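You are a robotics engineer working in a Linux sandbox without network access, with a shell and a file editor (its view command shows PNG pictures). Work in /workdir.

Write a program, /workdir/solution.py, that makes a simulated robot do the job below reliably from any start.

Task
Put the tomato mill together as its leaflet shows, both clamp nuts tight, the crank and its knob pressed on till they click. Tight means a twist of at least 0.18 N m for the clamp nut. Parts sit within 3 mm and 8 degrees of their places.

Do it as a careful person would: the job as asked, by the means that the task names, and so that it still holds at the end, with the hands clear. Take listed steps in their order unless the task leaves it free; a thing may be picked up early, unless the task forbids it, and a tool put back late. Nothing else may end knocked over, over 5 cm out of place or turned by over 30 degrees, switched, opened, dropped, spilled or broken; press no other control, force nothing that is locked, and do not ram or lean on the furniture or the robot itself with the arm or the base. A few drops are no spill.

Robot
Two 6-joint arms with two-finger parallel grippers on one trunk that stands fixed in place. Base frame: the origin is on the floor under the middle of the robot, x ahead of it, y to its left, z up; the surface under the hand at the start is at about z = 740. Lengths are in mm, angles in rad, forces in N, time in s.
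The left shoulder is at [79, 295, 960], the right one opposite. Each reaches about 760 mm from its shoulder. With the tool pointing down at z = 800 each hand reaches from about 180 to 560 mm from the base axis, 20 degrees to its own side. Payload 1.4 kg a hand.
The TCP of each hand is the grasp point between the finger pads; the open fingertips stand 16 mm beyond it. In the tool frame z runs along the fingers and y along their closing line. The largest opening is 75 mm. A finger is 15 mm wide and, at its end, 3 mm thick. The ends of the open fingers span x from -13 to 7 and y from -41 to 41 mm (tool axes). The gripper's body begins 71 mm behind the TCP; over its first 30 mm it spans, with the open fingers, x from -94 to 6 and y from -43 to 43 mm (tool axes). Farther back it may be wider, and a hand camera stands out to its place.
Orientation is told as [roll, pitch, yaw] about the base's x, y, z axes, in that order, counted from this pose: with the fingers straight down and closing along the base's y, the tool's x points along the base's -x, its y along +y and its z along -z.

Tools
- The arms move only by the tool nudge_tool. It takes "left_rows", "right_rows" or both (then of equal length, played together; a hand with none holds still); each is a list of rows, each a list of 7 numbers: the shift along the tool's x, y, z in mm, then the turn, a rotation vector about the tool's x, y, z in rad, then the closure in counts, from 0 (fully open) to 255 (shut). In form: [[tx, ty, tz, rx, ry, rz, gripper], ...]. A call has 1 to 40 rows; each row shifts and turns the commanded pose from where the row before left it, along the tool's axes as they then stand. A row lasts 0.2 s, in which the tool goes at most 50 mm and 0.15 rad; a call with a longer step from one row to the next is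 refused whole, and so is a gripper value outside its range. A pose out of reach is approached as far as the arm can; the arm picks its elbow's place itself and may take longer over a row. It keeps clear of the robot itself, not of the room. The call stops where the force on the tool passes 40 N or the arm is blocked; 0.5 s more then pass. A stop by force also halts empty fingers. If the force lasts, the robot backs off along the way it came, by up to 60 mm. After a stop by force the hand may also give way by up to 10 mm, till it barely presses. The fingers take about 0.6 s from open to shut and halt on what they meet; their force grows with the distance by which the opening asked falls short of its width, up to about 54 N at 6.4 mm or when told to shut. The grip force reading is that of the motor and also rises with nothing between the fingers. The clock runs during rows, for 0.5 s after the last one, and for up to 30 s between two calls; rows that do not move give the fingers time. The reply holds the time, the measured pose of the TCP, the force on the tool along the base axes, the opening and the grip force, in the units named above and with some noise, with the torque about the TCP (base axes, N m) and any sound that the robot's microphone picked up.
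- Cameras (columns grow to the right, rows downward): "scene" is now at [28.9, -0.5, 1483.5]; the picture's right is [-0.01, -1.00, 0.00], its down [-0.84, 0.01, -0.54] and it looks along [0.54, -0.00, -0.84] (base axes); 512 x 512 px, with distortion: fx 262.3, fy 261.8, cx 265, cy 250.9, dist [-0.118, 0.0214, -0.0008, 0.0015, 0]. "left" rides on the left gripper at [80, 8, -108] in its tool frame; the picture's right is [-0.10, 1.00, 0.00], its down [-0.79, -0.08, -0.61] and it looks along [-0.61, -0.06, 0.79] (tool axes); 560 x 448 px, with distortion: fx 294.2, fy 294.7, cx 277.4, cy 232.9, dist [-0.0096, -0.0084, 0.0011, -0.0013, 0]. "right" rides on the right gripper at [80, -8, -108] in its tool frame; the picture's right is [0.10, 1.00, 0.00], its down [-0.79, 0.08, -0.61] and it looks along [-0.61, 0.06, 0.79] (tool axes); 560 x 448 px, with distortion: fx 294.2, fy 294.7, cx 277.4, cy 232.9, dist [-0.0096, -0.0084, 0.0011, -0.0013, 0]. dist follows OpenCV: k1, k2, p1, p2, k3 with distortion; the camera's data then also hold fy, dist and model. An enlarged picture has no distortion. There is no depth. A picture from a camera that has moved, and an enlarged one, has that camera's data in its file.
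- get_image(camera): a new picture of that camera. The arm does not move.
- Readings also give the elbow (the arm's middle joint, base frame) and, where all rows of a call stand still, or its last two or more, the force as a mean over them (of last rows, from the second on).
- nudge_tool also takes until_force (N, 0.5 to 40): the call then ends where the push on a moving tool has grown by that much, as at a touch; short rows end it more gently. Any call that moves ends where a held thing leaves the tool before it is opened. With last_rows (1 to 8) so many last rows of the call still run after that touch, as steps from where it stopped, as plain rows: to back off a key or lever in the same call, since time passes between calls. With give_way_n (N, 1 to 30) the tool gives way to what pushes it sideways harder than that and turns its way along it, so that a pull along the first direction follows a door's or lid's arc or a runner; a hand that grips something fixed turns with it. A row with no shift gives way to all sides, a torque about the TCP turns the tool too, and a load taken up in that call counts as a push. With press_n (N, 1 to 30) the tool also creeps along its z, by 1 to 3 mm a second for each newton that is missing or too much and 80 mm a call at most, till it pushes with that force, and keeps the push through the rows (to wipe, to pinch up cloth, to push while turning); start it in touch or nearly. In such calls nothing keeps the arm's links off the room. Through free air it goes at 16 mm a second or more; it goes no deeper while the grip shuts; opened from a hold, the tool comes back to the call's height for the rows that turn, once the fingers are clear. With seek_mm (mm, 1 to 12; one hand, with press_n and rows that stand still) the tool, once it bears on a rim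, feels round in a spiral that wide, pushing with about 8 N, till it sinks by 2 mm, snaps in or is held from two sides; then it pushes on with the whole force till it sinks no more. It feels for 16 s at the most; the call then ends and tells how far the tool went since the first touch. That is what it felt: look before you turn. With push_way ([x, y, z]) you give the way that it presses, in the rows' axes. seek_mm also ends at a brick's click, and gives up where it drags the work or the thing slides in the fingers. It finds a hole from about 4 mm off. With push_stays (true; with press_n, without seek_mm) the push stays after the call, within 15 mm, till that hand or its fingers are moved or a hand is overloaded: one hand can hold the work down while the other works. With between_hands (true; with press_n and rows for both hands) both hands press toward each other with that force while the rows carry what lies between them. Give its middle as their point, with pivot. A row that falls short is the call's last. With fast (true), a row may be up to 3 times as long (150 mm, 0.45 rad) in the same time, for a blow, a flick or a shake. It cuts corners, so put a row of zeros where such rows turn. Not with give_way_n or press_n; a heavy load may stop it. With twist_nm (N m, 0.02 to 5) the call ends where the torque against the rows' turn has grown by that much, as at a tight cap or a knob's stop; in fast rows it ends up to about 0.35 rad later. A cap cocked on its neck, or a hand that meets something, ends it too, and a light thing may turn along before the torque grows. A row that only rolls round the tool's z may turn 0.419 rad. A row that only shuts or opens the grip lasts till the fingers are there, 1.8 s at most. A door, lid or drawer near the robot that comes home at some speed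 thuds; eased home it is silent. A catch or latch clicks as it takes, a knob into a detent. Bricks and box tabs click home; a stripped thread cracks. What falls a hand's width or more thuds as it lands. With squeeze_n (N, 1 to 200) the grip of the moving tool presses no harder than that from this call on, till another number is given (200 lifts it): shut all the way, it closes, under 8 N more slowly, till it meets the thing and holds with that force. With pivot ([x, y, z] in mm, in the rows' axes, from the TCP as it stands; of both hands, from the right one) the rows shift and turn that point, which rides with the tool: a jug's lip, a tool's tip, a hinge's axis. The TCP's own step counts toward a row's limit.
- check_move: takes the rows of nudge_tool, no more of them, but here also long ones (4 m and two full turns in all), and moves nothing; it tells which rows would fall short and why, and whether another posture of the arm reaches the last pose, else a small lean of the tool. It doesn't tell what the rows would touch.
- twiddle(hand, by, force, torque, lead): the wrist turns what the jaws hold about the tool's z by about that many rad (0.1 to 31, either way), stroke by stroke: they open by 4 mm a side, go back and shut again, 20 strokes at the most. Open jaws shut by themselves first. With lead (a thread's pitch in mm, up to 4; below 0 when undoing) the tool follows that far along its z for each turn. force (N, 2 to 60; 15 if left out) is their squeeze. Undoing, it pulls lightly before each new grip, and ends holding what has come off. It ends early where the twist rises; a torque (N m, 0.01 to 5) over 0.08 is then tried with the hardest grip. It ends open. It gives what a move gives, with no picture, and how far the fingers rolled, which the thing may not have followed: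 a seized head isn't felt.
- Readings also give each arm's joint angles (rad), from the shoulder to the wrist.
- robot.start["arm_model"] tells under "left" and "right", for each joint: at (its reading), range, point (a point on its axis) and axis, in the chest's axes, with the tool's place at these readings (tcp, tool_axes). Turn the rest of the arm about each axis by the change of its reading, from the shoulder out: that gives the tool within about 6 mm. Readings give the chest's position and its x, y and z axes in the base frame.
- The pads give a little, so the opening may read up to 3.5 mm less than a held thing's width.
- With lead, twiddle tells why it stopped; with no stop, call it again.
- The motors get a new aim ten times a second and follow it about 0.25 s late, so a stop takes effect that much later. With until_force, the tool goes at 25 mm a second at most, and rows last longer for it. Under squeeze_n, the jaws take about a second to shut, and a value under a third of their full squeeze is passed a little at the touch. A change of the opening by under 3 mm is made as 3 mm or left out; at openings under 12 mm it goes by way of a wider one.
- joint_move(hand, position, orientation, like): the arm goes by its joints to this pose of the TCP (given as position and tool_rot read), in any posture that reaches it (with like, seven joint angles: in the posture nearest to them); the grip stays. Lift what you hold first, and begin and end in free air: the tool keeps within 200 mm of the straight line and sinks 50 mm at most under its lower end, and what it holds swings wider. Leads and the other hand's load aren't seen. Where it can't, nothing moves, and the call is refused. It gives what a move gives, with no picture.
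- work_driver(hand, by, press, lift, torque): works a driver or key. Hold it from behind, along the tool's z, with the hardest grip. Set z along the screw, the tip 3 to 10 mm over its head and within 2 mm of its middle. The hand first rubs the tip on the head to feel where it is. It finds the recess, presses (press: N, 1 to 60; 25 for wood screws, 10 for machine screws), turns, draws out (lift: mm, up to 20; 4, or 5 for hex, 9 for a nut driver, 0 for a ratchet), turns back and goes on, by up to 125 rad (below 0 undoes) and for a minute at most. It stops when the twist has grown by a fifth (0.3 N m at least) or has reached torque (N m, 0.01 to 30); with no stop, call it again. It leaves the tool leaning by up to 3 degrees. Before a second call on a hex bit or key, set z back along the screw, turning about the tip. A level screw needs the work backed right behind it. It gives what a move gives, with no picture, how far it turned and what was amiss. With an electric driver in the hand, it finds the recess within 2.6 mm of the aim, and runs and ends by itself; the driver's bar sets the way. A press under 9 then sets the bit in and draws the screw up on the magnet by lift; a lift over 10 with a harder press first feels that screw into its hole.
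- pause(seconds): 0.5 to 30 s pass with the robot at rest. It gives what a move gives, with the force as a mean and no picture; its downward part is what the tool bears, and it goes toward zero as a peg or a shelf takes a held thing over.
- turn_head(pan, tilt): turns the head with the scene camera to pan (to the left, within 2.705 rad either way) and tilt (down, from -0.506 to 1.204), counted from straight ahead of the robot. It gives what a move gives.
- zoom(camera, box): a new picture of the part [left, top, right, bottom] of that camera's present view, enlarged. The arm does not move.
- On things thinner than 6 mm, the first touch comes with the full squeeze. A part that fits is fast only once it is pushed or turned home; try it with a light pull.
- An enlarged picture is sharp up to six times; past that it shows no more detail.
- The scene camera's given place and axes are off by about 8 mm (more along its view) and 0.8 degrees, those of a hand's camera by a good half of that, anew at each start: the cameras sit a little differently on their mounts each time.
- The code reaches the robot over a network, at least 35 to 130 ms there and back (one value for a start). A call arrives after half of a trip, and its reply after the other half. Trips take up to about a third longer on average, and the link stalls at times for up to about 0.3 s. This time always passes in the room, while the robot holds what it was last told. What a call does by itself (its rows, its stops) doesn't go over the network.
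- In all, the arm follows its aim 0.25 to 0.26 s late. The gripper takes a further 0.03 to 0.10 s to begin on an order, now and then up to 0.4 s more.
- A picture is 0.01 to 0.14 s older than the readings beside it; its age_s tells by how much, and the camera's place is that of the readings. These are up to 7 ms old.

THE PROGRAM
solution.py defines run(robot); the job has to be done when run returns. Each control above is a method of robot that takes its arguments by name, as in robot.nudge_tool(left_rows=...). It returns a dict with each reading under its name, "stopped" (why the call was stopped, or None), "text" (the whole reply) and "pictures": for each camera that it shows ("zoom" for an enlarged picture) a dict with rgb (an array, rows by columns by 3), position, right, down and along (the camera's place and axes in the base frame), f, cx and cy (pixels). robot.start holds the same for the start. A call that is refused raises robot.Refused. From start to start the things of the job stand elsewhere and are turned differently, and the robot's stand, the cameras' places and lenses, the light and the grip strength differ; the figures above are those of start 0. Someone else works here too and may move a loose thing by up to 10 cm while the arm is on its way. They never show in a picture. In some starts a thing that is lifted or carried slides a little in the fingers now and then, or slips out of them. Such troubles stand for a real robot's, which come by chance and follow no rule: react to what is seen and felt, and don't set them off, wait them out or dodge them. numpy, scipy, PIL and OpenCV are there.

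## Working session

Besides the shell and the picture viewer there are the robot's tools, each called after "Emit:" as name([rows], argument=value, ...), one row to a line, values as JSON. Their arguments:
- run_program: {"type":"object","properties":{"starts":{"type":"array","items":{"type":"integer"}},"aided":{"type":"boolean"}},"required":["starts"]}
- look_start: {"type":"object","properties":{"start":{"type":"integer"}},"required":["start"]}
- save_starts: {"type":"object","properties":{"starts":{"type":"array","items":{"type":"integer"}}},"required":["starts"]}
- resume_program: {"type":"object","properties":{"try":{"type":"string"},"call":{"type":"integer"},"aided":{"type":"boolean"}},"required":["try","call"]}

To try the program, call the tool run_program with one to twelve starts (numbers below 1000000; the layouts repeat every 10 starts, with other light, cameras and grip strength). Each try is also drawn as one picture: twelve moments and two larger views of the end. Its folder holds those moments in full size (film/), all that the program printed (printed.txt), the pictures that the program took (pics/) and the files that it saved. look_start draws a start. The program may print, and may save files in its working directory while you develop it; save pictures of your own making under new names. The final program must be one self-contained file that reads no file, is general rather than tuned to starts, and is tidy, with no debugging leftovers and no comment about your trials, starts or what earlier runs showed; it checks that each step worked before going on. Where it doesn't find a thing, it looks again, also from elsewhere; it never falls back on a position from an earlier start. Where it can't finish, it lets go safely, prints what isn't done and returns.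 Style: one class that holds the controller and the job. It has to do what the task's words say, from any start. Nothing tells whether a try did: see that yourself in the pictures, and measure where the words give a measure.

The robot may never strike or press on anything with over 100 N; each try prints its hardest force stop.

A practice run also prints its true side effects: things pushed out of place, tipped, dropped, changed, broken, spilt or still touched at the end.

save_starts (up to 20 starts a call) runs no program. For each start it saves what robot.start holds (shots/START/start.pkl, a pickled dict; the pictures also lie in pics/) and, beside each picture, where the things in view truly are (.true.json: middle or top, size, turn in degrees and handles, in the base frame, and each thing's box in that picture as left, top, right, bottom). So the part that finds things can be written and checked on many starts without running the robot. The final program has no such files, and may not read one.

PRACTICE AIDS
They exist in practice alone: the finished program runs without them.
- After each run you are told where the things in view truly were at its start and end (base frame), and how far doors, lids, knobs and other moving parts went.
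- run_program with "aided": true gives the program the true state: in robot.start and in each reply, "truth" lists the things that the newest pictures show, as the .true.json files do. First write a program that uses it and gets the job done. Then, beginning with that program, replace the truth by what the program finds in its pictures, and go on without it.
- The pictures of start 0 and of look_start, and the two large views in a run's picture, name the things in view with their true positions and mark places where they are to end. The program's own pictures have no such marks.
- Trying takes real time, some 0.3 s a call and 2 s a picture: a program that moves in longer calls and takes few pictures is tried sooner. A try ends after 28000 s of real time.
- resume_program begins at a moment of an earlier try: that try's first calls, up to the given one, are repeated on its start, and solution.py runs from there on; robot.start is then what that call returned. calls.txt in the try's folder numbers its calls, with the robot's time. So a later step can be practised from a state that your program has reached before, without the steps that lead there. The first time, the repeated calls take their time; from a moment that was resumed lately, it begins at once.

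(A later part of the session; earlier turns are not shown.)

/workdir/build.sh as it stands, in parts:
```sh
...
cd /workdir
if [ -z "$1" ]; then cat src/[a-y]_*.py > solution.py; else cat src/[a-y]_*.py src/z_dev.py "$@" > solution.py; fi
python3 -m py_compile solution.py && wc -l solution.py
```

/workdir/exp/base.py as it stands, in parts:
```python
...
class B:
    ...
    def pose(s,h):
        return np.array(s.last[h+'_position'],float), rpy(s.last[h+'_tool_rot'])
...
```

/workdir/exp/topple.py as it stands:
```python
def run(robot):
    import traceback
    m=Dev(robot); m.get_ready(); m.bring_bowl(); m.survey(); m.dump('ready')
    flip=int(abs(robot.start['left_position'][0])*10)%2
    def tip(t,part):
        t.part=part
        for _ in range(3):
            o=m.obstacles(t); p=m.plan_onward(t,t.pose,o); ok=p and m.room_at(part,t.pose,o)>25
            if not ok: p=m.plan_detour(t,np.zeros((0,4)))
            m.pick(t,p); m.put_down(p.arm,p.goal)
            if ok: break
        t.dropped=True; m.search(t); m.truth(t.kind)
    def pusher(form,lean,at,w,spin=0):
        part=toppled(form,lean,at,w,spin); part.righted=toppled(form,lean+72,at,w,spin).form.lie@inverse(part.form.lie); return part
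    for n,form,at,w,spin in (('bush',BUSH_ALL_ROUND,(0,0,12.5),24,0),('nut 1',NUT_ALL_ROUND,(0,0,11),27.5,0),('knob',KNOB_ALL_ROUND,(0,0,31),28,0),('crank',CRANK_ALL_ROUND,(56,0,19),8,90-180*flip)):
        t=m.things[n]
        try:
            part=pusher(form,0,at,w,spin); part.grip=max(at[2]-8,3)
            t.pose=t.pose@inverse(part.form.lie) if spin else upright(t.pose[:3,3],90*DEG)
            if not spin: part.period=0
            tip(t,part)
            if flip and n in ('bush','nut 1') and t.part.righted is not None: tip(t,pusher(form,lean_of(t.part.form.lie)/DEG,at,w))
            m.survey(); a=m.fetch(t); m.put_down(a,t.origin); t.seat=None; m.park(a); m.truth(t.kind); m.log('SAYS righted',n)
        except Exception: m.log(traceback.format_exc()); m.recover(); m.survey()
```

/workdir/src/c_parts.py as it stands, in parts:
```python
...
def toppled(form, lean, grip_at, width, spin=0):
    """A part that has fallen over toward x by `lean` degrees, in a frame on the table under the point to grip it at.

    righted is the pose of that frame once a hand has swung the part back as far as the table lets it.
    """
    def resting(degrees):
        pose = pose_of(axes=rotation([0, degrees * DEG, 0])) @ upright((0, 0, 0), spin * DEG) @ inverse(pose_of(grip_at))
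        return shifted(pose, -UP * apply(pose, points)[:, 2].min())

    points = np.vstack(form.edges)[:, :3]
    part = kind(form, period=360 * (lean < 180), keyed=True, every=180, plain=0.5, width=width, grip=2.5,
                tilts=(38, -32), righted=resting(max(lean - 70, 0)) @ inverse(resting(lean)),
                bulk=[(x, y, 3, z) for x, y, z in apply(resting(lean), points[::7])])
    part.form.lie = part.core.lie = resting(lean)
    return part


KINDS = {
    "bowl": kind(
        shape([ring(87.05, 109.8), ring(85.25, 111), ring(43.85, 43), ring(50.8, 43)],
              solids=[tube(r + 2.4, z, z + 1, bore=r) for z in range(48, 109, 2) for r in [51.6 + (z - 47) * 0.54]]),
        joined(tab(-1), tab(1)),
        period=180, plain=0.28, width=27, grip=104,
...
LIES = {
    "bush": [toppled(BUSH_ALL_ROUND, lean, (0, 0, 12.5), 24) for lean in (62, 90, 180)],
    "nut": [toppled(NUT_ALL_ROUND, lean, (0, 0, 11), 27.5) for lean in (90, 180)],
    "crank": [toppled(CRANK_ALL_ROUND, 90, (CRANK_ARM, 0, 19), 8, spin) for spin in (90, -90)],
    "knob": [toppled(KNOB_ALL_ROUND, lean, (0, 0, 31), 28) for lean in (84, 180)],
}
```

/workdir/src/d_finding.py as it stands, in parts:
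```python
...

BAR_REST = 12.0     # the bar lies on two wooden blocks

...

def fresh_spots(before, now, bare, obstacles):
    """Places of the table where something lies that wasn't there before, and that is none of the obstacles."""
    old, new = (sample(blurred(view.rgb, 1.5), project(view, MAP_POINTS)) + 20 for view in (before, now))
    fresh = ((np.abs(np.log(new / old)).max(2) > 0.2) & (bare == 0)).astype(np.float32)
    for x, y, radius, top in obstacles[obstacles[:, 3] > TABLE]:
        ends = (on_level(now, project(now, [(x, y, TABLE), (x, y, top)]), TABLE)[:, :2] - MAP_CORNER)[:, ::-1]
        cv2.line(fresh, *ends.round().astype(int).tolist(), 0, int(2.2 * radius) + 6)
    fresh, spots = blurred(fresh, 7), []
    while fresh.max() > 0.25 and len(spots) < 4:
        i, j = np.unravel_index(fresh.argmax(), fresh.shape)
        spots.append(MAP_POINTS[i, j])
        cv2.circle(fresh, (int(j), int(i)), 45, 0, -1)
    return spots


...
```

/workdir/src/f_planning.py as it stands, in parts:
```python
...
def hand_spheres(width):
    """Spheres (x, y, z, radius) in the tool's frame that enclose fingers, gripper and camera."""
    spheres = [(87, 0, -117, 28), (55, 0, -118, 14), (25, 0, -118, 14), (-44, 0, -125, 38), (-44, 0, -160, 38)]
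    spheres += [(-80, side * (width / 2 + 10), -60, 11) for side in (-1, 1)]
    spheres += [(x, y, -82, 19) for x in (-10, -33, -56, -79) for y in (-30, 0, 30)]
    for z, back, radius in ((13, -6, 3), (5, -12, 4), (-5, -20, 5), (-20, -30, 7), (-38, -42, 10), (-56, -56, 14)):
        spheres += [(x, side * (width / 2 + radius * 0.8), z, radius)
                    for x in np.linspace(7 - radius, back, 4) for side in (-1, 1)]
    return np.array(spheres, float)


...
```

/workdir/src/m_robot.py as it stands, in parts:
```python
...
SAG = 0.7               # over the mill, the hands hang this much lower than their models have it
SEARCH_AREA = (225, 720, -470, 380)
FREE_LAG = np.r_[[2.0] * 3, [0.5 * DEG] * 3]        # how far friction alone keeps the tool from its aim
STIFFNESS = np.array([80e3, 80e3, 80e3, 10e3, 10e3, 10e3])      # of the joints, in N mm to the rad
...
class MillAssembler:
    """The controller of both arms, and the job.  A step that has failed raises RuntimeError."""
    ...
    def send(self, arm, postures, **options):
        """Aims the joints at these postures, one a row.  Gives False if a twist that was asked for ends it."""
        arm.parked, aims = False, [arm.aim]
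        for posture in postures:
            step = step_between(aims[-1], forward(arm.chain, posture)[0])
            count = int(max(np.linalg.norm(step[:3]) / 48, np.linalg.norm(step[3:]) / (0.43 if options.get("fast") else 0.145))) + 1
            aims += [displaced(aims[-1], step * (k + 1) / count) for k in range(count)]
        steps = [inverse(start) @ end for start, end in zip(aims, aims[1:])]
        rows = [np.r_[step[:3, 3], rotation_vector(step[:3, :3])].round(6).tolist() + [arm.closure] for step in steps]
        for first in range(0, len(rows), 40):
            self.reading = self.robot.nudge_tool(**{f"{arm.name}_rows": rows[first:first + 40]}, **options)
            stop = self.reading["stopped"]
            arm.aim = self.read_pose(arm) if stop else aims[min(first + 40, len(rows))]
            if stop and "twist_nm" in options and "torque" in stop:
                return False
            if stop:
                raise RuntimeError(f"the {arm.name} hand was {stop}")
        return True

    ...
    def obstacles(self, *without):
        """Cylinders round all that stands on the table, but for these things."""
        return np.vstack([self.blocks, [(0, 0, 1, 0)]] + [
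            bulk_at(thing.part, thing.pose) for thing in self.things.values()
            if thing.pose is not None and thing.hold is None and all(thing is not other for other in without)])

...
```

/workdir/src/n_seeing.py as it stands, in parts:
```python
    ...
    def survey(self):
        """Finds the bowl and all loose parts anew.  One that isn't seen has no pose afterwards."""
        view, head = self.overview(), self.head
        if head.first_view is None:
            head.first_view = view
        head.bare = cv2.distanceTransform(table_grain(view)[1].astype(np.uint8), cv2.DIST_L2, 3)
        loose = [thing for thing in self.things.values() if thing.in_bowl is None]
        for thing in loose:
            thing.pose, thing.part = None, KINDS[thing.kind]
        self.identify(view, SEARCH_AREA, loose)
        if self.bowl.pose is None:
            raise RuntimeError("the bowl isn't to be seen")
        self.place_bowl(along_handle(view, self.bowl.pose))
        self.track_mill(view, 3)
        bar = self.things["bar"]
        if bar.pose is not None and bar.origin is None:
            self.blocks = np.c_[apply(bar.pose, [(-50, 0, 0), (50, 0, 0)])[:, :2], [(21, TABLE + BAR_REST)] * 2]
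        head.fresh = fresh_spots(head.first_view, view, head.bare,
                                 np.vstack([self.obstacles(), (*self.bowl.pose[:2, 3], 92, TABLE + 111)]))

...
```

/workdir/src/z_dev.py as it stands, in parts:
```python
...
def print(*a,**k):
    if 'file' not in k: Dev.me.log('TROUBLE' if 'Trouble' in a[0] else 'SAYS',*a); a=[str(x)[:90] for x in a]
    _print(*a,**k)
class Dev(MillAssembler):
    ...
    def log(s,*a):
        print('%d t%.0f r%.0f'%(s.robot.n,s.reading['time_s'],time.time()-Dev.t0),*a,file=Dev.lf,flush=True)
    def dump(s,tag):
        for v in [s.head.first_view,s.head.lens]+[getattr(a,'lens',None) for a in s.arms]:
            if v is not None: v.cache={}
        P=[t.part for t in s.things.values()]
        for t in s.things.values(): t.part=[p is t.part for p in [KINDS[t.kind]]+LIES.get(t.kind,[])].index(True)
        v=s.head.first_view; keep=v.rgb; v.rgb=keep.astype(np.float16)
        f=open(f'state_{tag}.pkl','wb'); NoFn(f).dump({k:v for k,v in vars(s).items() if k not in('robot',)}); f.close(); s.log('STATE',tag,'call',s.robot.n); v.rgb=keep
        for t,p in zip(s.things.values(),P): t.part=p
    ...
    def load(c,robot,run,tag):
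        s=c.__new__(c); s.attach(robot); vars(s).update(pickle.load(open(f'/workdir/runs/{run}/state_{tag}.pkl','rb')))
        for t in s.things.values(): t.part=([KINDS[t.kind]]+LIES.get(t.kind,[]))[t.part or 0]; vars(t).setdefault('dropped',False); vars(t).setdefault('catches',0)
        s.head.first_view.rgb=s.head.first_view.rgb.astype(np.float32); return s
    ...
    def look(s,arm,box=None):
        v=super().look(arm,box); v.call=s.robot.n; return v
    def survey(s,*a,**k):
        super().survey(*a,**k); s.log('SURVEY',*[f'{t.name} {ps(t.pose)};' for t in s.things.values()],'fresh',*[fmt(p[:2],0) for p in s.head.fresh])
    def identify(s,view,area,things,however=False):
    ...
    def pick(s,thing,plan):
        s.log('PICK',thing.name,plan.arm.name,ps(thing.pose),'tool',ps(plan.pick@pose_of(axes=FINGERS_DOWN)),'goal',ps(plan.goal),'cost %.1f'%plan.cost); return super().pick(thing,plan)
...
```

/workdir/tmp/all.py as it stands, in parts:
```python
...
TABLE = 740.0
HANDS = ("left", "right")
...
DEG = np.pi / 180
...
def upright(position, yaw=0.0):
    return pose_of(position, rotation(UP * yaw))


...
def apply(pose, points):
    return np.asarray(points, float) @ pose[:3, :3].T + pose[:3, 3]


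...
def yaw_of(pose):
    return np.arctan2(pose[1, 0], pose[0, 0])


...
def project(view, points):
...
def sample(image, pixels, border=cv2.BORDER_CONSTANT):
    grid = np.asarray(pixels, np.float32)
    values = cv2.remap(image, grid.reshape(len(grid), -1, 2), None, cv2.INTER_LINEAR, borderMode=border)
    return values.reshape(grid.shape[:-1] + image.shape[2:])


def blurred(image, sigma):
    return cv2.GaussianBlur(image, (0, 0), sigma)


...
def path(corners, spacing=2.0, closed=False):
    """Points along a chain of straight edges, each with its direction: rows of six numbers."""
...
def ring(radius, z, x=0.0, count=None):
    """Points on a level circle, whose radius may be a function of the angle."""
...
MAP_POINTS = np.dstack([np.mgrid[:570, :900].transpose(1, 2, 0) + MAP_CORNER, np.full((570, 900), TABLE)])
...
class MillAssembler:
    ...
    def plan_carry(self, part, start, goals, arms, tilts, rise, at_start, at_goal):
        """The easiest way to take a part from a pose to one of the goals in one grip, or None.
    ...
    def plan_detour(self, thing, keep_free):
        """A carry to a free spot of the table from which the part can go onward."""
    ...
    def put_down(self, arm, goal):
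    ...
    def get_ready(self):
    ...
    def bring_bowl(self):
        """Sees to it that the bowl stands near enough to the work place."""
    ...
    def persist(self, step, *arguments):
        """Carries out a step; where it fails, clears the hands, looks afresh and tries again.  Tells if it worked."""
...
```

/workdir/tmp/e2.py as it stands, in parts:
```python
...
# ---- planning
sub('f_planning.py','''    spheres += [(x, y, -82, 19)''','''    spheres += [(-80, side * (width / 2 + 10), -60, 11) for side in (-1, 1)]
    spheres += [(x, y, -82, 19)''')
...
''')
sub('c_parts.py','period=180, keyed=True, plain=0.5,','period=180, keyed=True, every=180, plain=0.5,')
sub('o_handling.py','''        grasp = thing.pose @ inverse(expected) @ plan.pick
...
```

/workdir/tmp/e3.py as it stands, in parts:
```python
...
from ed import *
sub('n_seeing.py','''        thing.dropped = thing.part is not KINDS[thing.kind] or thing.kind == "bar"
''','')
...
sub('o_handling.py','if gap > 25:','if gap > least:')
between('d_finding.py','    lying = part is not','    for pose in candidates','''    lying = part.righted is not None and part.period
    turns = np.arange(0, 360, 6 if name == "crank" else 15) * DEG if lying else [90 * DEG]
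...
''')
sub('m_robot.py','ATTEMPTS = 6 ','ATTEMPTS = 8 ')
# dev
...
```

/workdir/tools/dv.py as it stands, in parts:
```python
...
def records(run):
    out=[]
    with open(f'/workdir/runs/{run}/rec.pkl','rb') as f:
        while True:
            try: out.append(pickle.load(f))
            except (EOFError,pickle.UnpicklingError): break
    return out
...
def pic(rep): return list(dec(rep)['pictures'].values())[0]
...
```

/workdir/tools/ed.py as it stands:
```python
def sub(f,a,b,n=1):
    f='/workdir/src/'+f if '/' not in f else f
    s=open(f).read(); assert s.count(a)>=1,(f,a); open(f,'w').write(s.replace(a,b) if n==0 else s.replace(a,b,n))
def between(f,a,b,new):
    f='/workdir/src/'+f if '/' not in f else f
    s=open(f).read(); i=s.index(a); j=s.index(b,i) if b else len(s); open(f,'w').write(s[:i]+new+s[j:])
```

View /workdir/tmp/a.png

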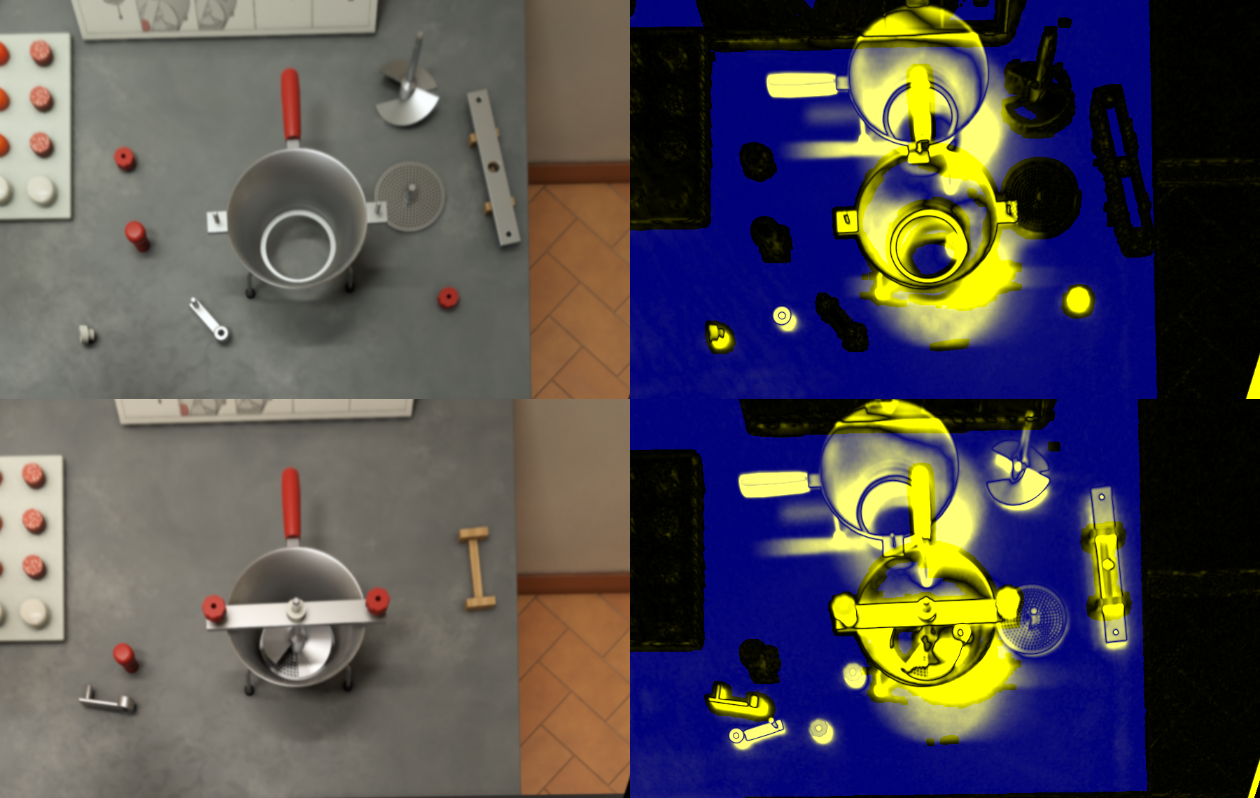

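```bash
cd /workdir && cat > tmp/e4.py <<'E'
import sys; sys.path.insert(0,'tools')
from ed import *
between('d_finding.py','def fresh_spots(','    for x, y, radius, top in obstacles','''def fresh_spots(before, now, obstacles):
    """Places of the table where something lies that wasn't there before, and that is none of the obstacles."""
    old, new = (np.log(sample(blurred(view.rgb, 1.5), project(view, MAP_POINTS)) + 20) for view in (before, now))
    sharp = np.hypot(*np.gradient(new, axis=(0, 1))).max(2) > 0.04
    within = ((MAP_POINTS[..., :2] > SEARCH_AREA[::2]) & (MAP_POINTS[..., :2] < SEARCH_AREA[1::2])).all(2)
    fresh = cv2.dilate((sharp & within & (np.abs(new - old).max(2) > 0.15)).astype(np.float32), np.ones((3, 3)))
''')
sub('d_finding.py','len(spots) < 4','len(spots) < 6')
sub('d_finding.py','fresh.max() > 0.25','fresh.max() > 0.2')
sub('m_robot.py','SEARCH_AREA = (225, 720, -470, 380)\n','')
sub('d_finding.py','BAR_REST = 12.0 ','SEARCH_AREA = (225, 710, -450, 430)\nBAR_REST = 12.0 ')
sub('n_seeing.py','''fresh_spots(head.first_view, view, head.bare,
                                 np.vstack(''','fresh_spots(head.first_view, view, np.vstack(')
between('n_seeing.py','            self.blocks = np.c_','        head.fresh','''            self.blocks = np.array([(*apply(bar.pose, (x, 0, 0))[:2], radius, TABLE + BAR_REST)
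                                    for x, radius in ((-50, 21), (-18, 8), (0, 8), (18, 8), (50, 21))])
''')
sub('f_planning.py','that enclose fingers, gripper and camera.','that enclose fingers, gripper, camera and wrist.')
sub('f_planning.py','''    for z, back, radius in''','''    spheres += [(x, y, z, 50) for x, y, z in ring(70, -185, -44, 8)[:, :3]]
    for z, back, radius in''')
sub('c_parts.py','every=180, plain=0.5, width=width','every=180, plain=0.6, width=width')
sub('z_dev.py',"LIES.get(t.kind,[])].index(True)","LIES.get(t.kind,[])+[t.part]].index(True)")
sub('/workdir/exp/topple.py','''def run(robot):
    import traceback
    m=Dev(robot); m.get_ready(); m.bring_bowl(); m.survey()''','''import traceback
def run(robot):
    m=Dev(robot)
    try: go(m,robot)
    except Exception: m.log(traceback.format_exc()); print('EXC')
def go(m,robot):
    m.get_ready(); m.persist(m.bring_bowl)
    def touch():
        t=m.things['knob']; o=m.obstacles(t); p=m.plan_carry(t.part,t.pose,[t.pose],m.arms,range(0,46,5),25,o,o); m.pick(t,p); m.put_down(p.arm,p.goal)
    m.persist(touch); m.survey()''')
E
python3 tmp/e4.py && ./build.sh exp/topple.py && cat > tools/st.py <<'E'
from dv import *
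def load(run,tag):
    m=MillAssembler.__new__(MillAssembler); vars(m).update(pickle.load(open(f'/workdir/runs/{run}/state_{tag}.pkl','rb')))
    for t in m.things.values(): t.part=([KINDS[t.kind]]+LIES.get(t.kind,[]))[t.part or 0]; vars(t).setdefault('dropped',False)
    m.head.first_view.rgb=m.head.first_view.rgb.astype(np.float32); return m
def view_at(m,R,c):
    r=R[c]; arm=m.arms[HANDS.index(r[1]['camera'])]; m.reading=next(R[k][2] for k in range(c,-1,-1) if R[k][0] in('nudge_tool','start')); m.picture=lambda *a:pic(r[2]); return arm,m.look(arm)
def resurvey(m,R,last=None):
    last=last or [i for i,r in enumerate(R) if r[0]=='zoom' and r[1]['camera']=='scene'][-1]
    it=iter(range(last-5,last+1)); m.picture=lambda *a:pic(R[next(it)][2]); m.park=lambda a:None; m.survey()
E
cat > tmp/v4.py <<'E'
import sys; sys.path.insert(0,'tools')
from st import *
for run,tag in (('029_start55','ready'),('027_start40','end'),('027_start42','end'),('027_start49','end'),('028_start52','dropped'),('028_start50','dropped'),('028_start53','dropped')):
    m=load(run,tag); resurvey(m,records(run)); print(run,m.bowl.pose[:2,3].round(),round(yaw_of(m.bowl.pose)/DEG,1),[t.name for t in m.things.values() if t.pose is None],[p[:2].astype(int).tolist() for p in m.head.fresh])
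m=load('029_start57','ready'); t=m.things['bush']
for part in LIES['bush']+LIES['crank']:
  for yaw in (0,45,90):
    t.part=part; t.pose=upright(t.pose[:3,3],yaw*DEG)
    try: p=m.plan_detour(t,np.zeros((0,4))); print(p.goal[:2,3],end=' ')
    except RuntimeError: print('none',end=' ')
E
python3 tmp/v4.py; (python3 tools/fake.py 0 1 2 3 4 > tmp/o1 & python3 tools/fake.py 5 6 7 8 9 > tmp/o2; wait; cat tmp/o1 tmp/o2 | grep -o "FAIL [a-z]*\|paddle:[^;]*\|Error" | paste -s)
```

```text
1967 solution.py
029_start55 [401.  12.] -87.7 ['bush'] [[295, 312], [642, 370], [573, 370], [703, 371], [607, 340], [518, 341]]
027_start40 [399.  11.] -87.1 [] [[332, 257], [340, 309], [529, -246]]
027_start42 [402.   4.] -89.2 [] [[536, -382]]
027_start49 [403.   3.] -87.5 [] [[487, -324]]
028_start52 [ 591. -126.] 4.4 ['bush'] [[407, 235], [548, -392], [498, -417], [599, -415]]
028_start50 [579.  54.] 2.9 [] [[307, 132], [346, 109]]
028_start53 [586. -35.] -1.1 [] [[404, -271], [457, -249]]
none none none none none none none none none none none none none none none paddle:r45 c19	paddle:r40 c17	paddle:r20 c8	paddle:r30 c14	paddle:r40 c16	paddle:r10 c4Traceback (most recent call last):
  File "/workdir/tools/fake.py", line 26, in <module>
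    o.append('%s:%s%d c%d'%(t.name,p.arm.name[0],round(180-lean_of(p.pick)/DEG),p.cost)); t.pose=p.goal
                                   ^^^^^
AttributeError: 'NoneType' object has no attribute 'arm'
```

```bash
cd /workdir && ls && wc -l src/*.py && cat build.sh
```

```text
__pycache__
build.sh
exp
pics
runs
shots
solution.py
src
start0
tmp
tools
   250 src/a_geometry.py
   200 src/b_edges.py
   149 src/c_parts.py
    86 src/d_finding.py
   124 src/e_calibration.py
   106 src/f_planning.py
   174 src/m_robot.py
   210 src/n_seeing.py
   178 src/o_handling.py
   198 src/p_fitting.py
   156 src/q_job.py
   105 src/z_dev.py
  1936 total
#!/bin/sh
# ./build.sh            -> final solution.py ; ./build.sh exp/x.py -> dev build
cd /workdir
if [ -z "$1" ]; then cat src/[a-y]_*.py > solution.py; else cat src/[a-y]_*.py src/z_dev.py "$@" > solution.py; fi
python3 -m py_compile solution.py && wc -l solution.py
```

```bash
cd /workdir && cat src/f_planning.py && cat tools/fake.py
```

```text
# ---------------------------------------------------------------- reach and room

LEAST_ELBOW = 0.78      # a straighter arm doesn't follow its readings
GAPE = 22.0             # how much wider than a part the fingers come down over it


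def hand_spheres(width):
    """Spheres (x, y, z, radius) in the tool's frame that enclose fingers, gripper, camera and wrist."""
    spheres = [(87, 0, -117, 28), (55, 0, -118, 14), (25, 0, -118, 14), (-44, 0, -125, 38), (-44, 0, -160, 38)]
    spheres += [(-80, side * (width / 2 + 10), -60, 11) for side in (-1, 1)]
    spheres += [(x, y, -82, 19) for x in (-10, -33, -56, -79) for y in (-30, 0, 30)]
    spheres += [(x, y, z, 50) for x, y, z in ring(70, -185, -44, 8)[:, :3]]
    for z, back, radius in ((13, -6, 3), (5, -12, 4), (-5, -20, 5), (-20, -30, 7), (-38, -42, 10), (-56, -56, 14)):
        spheres += [(x, side * (width / 2 + radius * 0.8), z, radius)
                    for x in np.linspace(7 - radius, back, 4) for side in (-1, 1)]
    return np.array(spheres, float)


def part_spheres(part, hold):
    """Spheres round the underside of a part that has this pose in the tool's frame."""
    points = np.vstack([ring(radius - 3, 3, count=12)[:, :3] + (x, y, 0) for x, y, radius, _ in part.bulk])
    return np.c_[apply(hold, points), np.full(len(points), 3.0)]


def bulk_at(part, pose):
    """The part's enclosing cylinders in the world."""
    return np.c_[apply(pose, part.bulk[:, :3] * (1, 1, 0))[:, :2], part.bulk[:, 2], part.bulk[:, 3] + pose[2, 3]]


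def clearance(tools, spheres, obstacles):
    """For each of a stack of tool poses, the least gap between the spheres and the obstacles."""
    gaps = []
    for tool in tools:
        centres = apply(tool, spheres[:, :3])
        aside = np.linalg.norm(centres[:, None, :2] - obstacles[:, :2], axis=2) - obstacles[:, 2]
        above = centres[:, 2:] - obstacles[:, 3]
        gap = np.where((aside > 0) & (above > 0), np.hypot(aside, above), np.maximum(aside, above)).min(1)
        gap = np.minimum(gap, np.maximum(centres[:, 0] - 160, centres[:, 2] - 900))     # the robot's own plate
        gap[0] = min(gap[0], centres[0, 2] - TABLE - 15)                                # the camera over the table
        gap[:7] = np.minimum(gap[:7], centres[:7, 2] - TABLE)                           # and the fingers' heels
        gaps.append((gap - spheres[:, 3]).min())
    return np.array(gaps)


def level_gap(bulk, obstacles):
    """The least gap between two sets of cylinders as seen from above."""
    return (np.linalg.norm(bulk[:, None, :2] - obstacles[:, :2], axis=2) - bulk[:, 2:3] - obstacles[:, 2]).min()


def joint_room(arm, tools):
    """For a stack of true tool poses, how far (rad) the nearest joint is from its limit."""
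    shoulder = pose_of(arm.chain.points[0])
    plain = shoulder @ inverse(displaced(shoulder, arm.errors[12:])) @ tools @ pose_of(-arm.errors[6:9])
    angles = rough_joints(arm.chain, plain)
    low, high = arm.chain.limits.T + np.abs(arm.errors[:6]) * [[1], [-1]] + [[0.06], [-0.06]]
    low[2] = LEAST_ELBOW
    return np.minimum(angles - low, high - angles).min(-1)


def grasp_at(part, place, yaw, tilt):
    """The tool's pose for gripping a part whose foot is at this place."""
    axes, ahead = tool_axes(yaw, tilt), 5 * np.clip(tilt / (25 * DEG), -1, 1)
    tip = place + UP * (part.grip + (6.5 - abs(ahead)) * abs(np.sin(tilt)))
    return pose_of(tip - axes @ (ahead, 0, 16), axes)


def tab_grasp(side, tilt):
    """The tool's pose in the bowl's frame for gripping one of its two tabs from outside."""
    return grasp_at(KINDS["bowl"], np.array([side * 106.0, 0, 0]), (side + 1) * np.pi / 2, tilt)


def raised(tools, height):
    return tools + np.outer([0, 0, height, 0], [0, 0, 0, 1])


def grasp_costs(arm, tools, rise, spheres, obstacles):
    """How awkward each of these grasps is, coming down on it from `rise` above; infinite if it can't be."""
    room = np.minimum(joint_room(arm, tools), joint_room(arm, raised(tools, rise)))
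    costs, able = np.full(len(tools), np.inf), np.flatnonzero(room > 0)
    gaps = clearance(tools[able], spheres, obstacles)
    roll = rough_joints(arm.chain, tools[able])[:, 5]
    costs[able] = np.where(gaps > 5, 4 * roll ** 2 + 30 * np.maximum(0.2 - room[able], 0) + np.maximum(20 - gaps, 0), np.inf)
    return costs


def drawn_in(arm, tool):
    """The pose itself, or the nearest one toward the shoulder that the arm can take."""
    inward = unit((arm.chain.points[0] - tool[:3, 3]) * (1, 1, 0))
    for k in range(25):
        pose = displaced(tool, np.r_[3 * k * inward, k * DEG * np.cross(UP, inward)])
        if joint_room(arm, pose) > 0:
            break
    return pose


def joint_route(chain, stations, pace=34.0):
    """Postures, one a row, that lead through these ones with the joints turning evenly."""
    route = []
    for start, end in zip(stations, stations[1:]):
        poses = [forward(chain, posture)[0] for posture in np.linspace(start, end, 7)]
        steps = np.array([step_between(a, b) for a, b in zip(poses, poses[1:])])
        longest = max(np.linalg.norm(steps[:, :3], axis=1).max(), 280 * np.linalg.norm(steps[:, 3:], axis=1).max())
        route += list(np.linspace(start, end, int(6 * longest / pace) + 2)[1:])
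    return route
# offline smoke test: ideal robot for planning only
import sys; sys.path.insert(0,'tools')
from dv import *
def planner(s):
    st=pickle.load(open(f'/workdir/shots/{s}/start.pkl','rb')); m=MillAssembler(SimpleNamespace(start=st))
    T=truth_poses(json.load(open(f'/workdir/shots/{s}/pics/000_scene.true.json'))['things'])
    if s%10==9 and len(T)<9: T.append(('nut',upright((624,254,740))))
    for n,p in T: next(t for t in m.things.values() if t.kind==n and t.pose is None).pose=p
    b=np.zeros((570,900),np.uint8); b[35:,int(m.things['bar'].pose[1,3]-40+470):]=1; b[230:,int(m.bowl.pose[1,3]+280+470):]=0
    m.head.bare=cv2.distanceTransform(b,cv2.DIST_L2,3)
    m.blocks=np.c_[apply(m.things['bar'].pose, [(-50, 0, 0), (50, 0, 0)])[:, :2], [(21, TABLE + BAR_REST)] * 2]
    return m
def desc(t,p): return '%s %s t%d (%d,%d)>(%d,%d) c%d'%(t.name,p.arm.name[0],round(180-lean_of(p.pick)/DEG),*t.pose[:2,3],*p.goal[:2,3],p.cost)
if __name__=='__main__':
  for s in map(int,sys.argv[1:]):
    m=planner(s); t0=time.time(); o=[]
    def pick(t,p): o.append(desc(t,p)); t.pose=p.goal; return False
    def pull():
        a,g,t=m.plan_pull(); o.append('PULL %s t%d %d/%d'%(a.name[0],round(180-lean_of(g)/DEG),len(t),len(m.bowl_track())-1)); m.place_bowl(t[-1])
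    m.pick=pick; m.put_down=m.survey=lambda *a:None; m.pull_bowl=pull; m.bring_bowl(); o.append('|')
    for t in list(m.things.values())[1:]:
        p=m.plan_onward(t,t.pose,m.obstacles(t))
        if not p:
            try: pick(t,m.plan_detour(t,np.zeros((0,4)))); p=m.plan_onward(t,t.pose,m.obstacles(t))
            except RuntimeError as e: o.append('FAIL '+t.name); continue
        o.append('%s:%s%d c%d'%(t.name,p.arm.name[0],round(180-lean_of(p.pick)/DEG),p.cost)); t.pose=p.goal
    print(s,'%.0fs'%(time.time()-t0),'; '.join(o))
```

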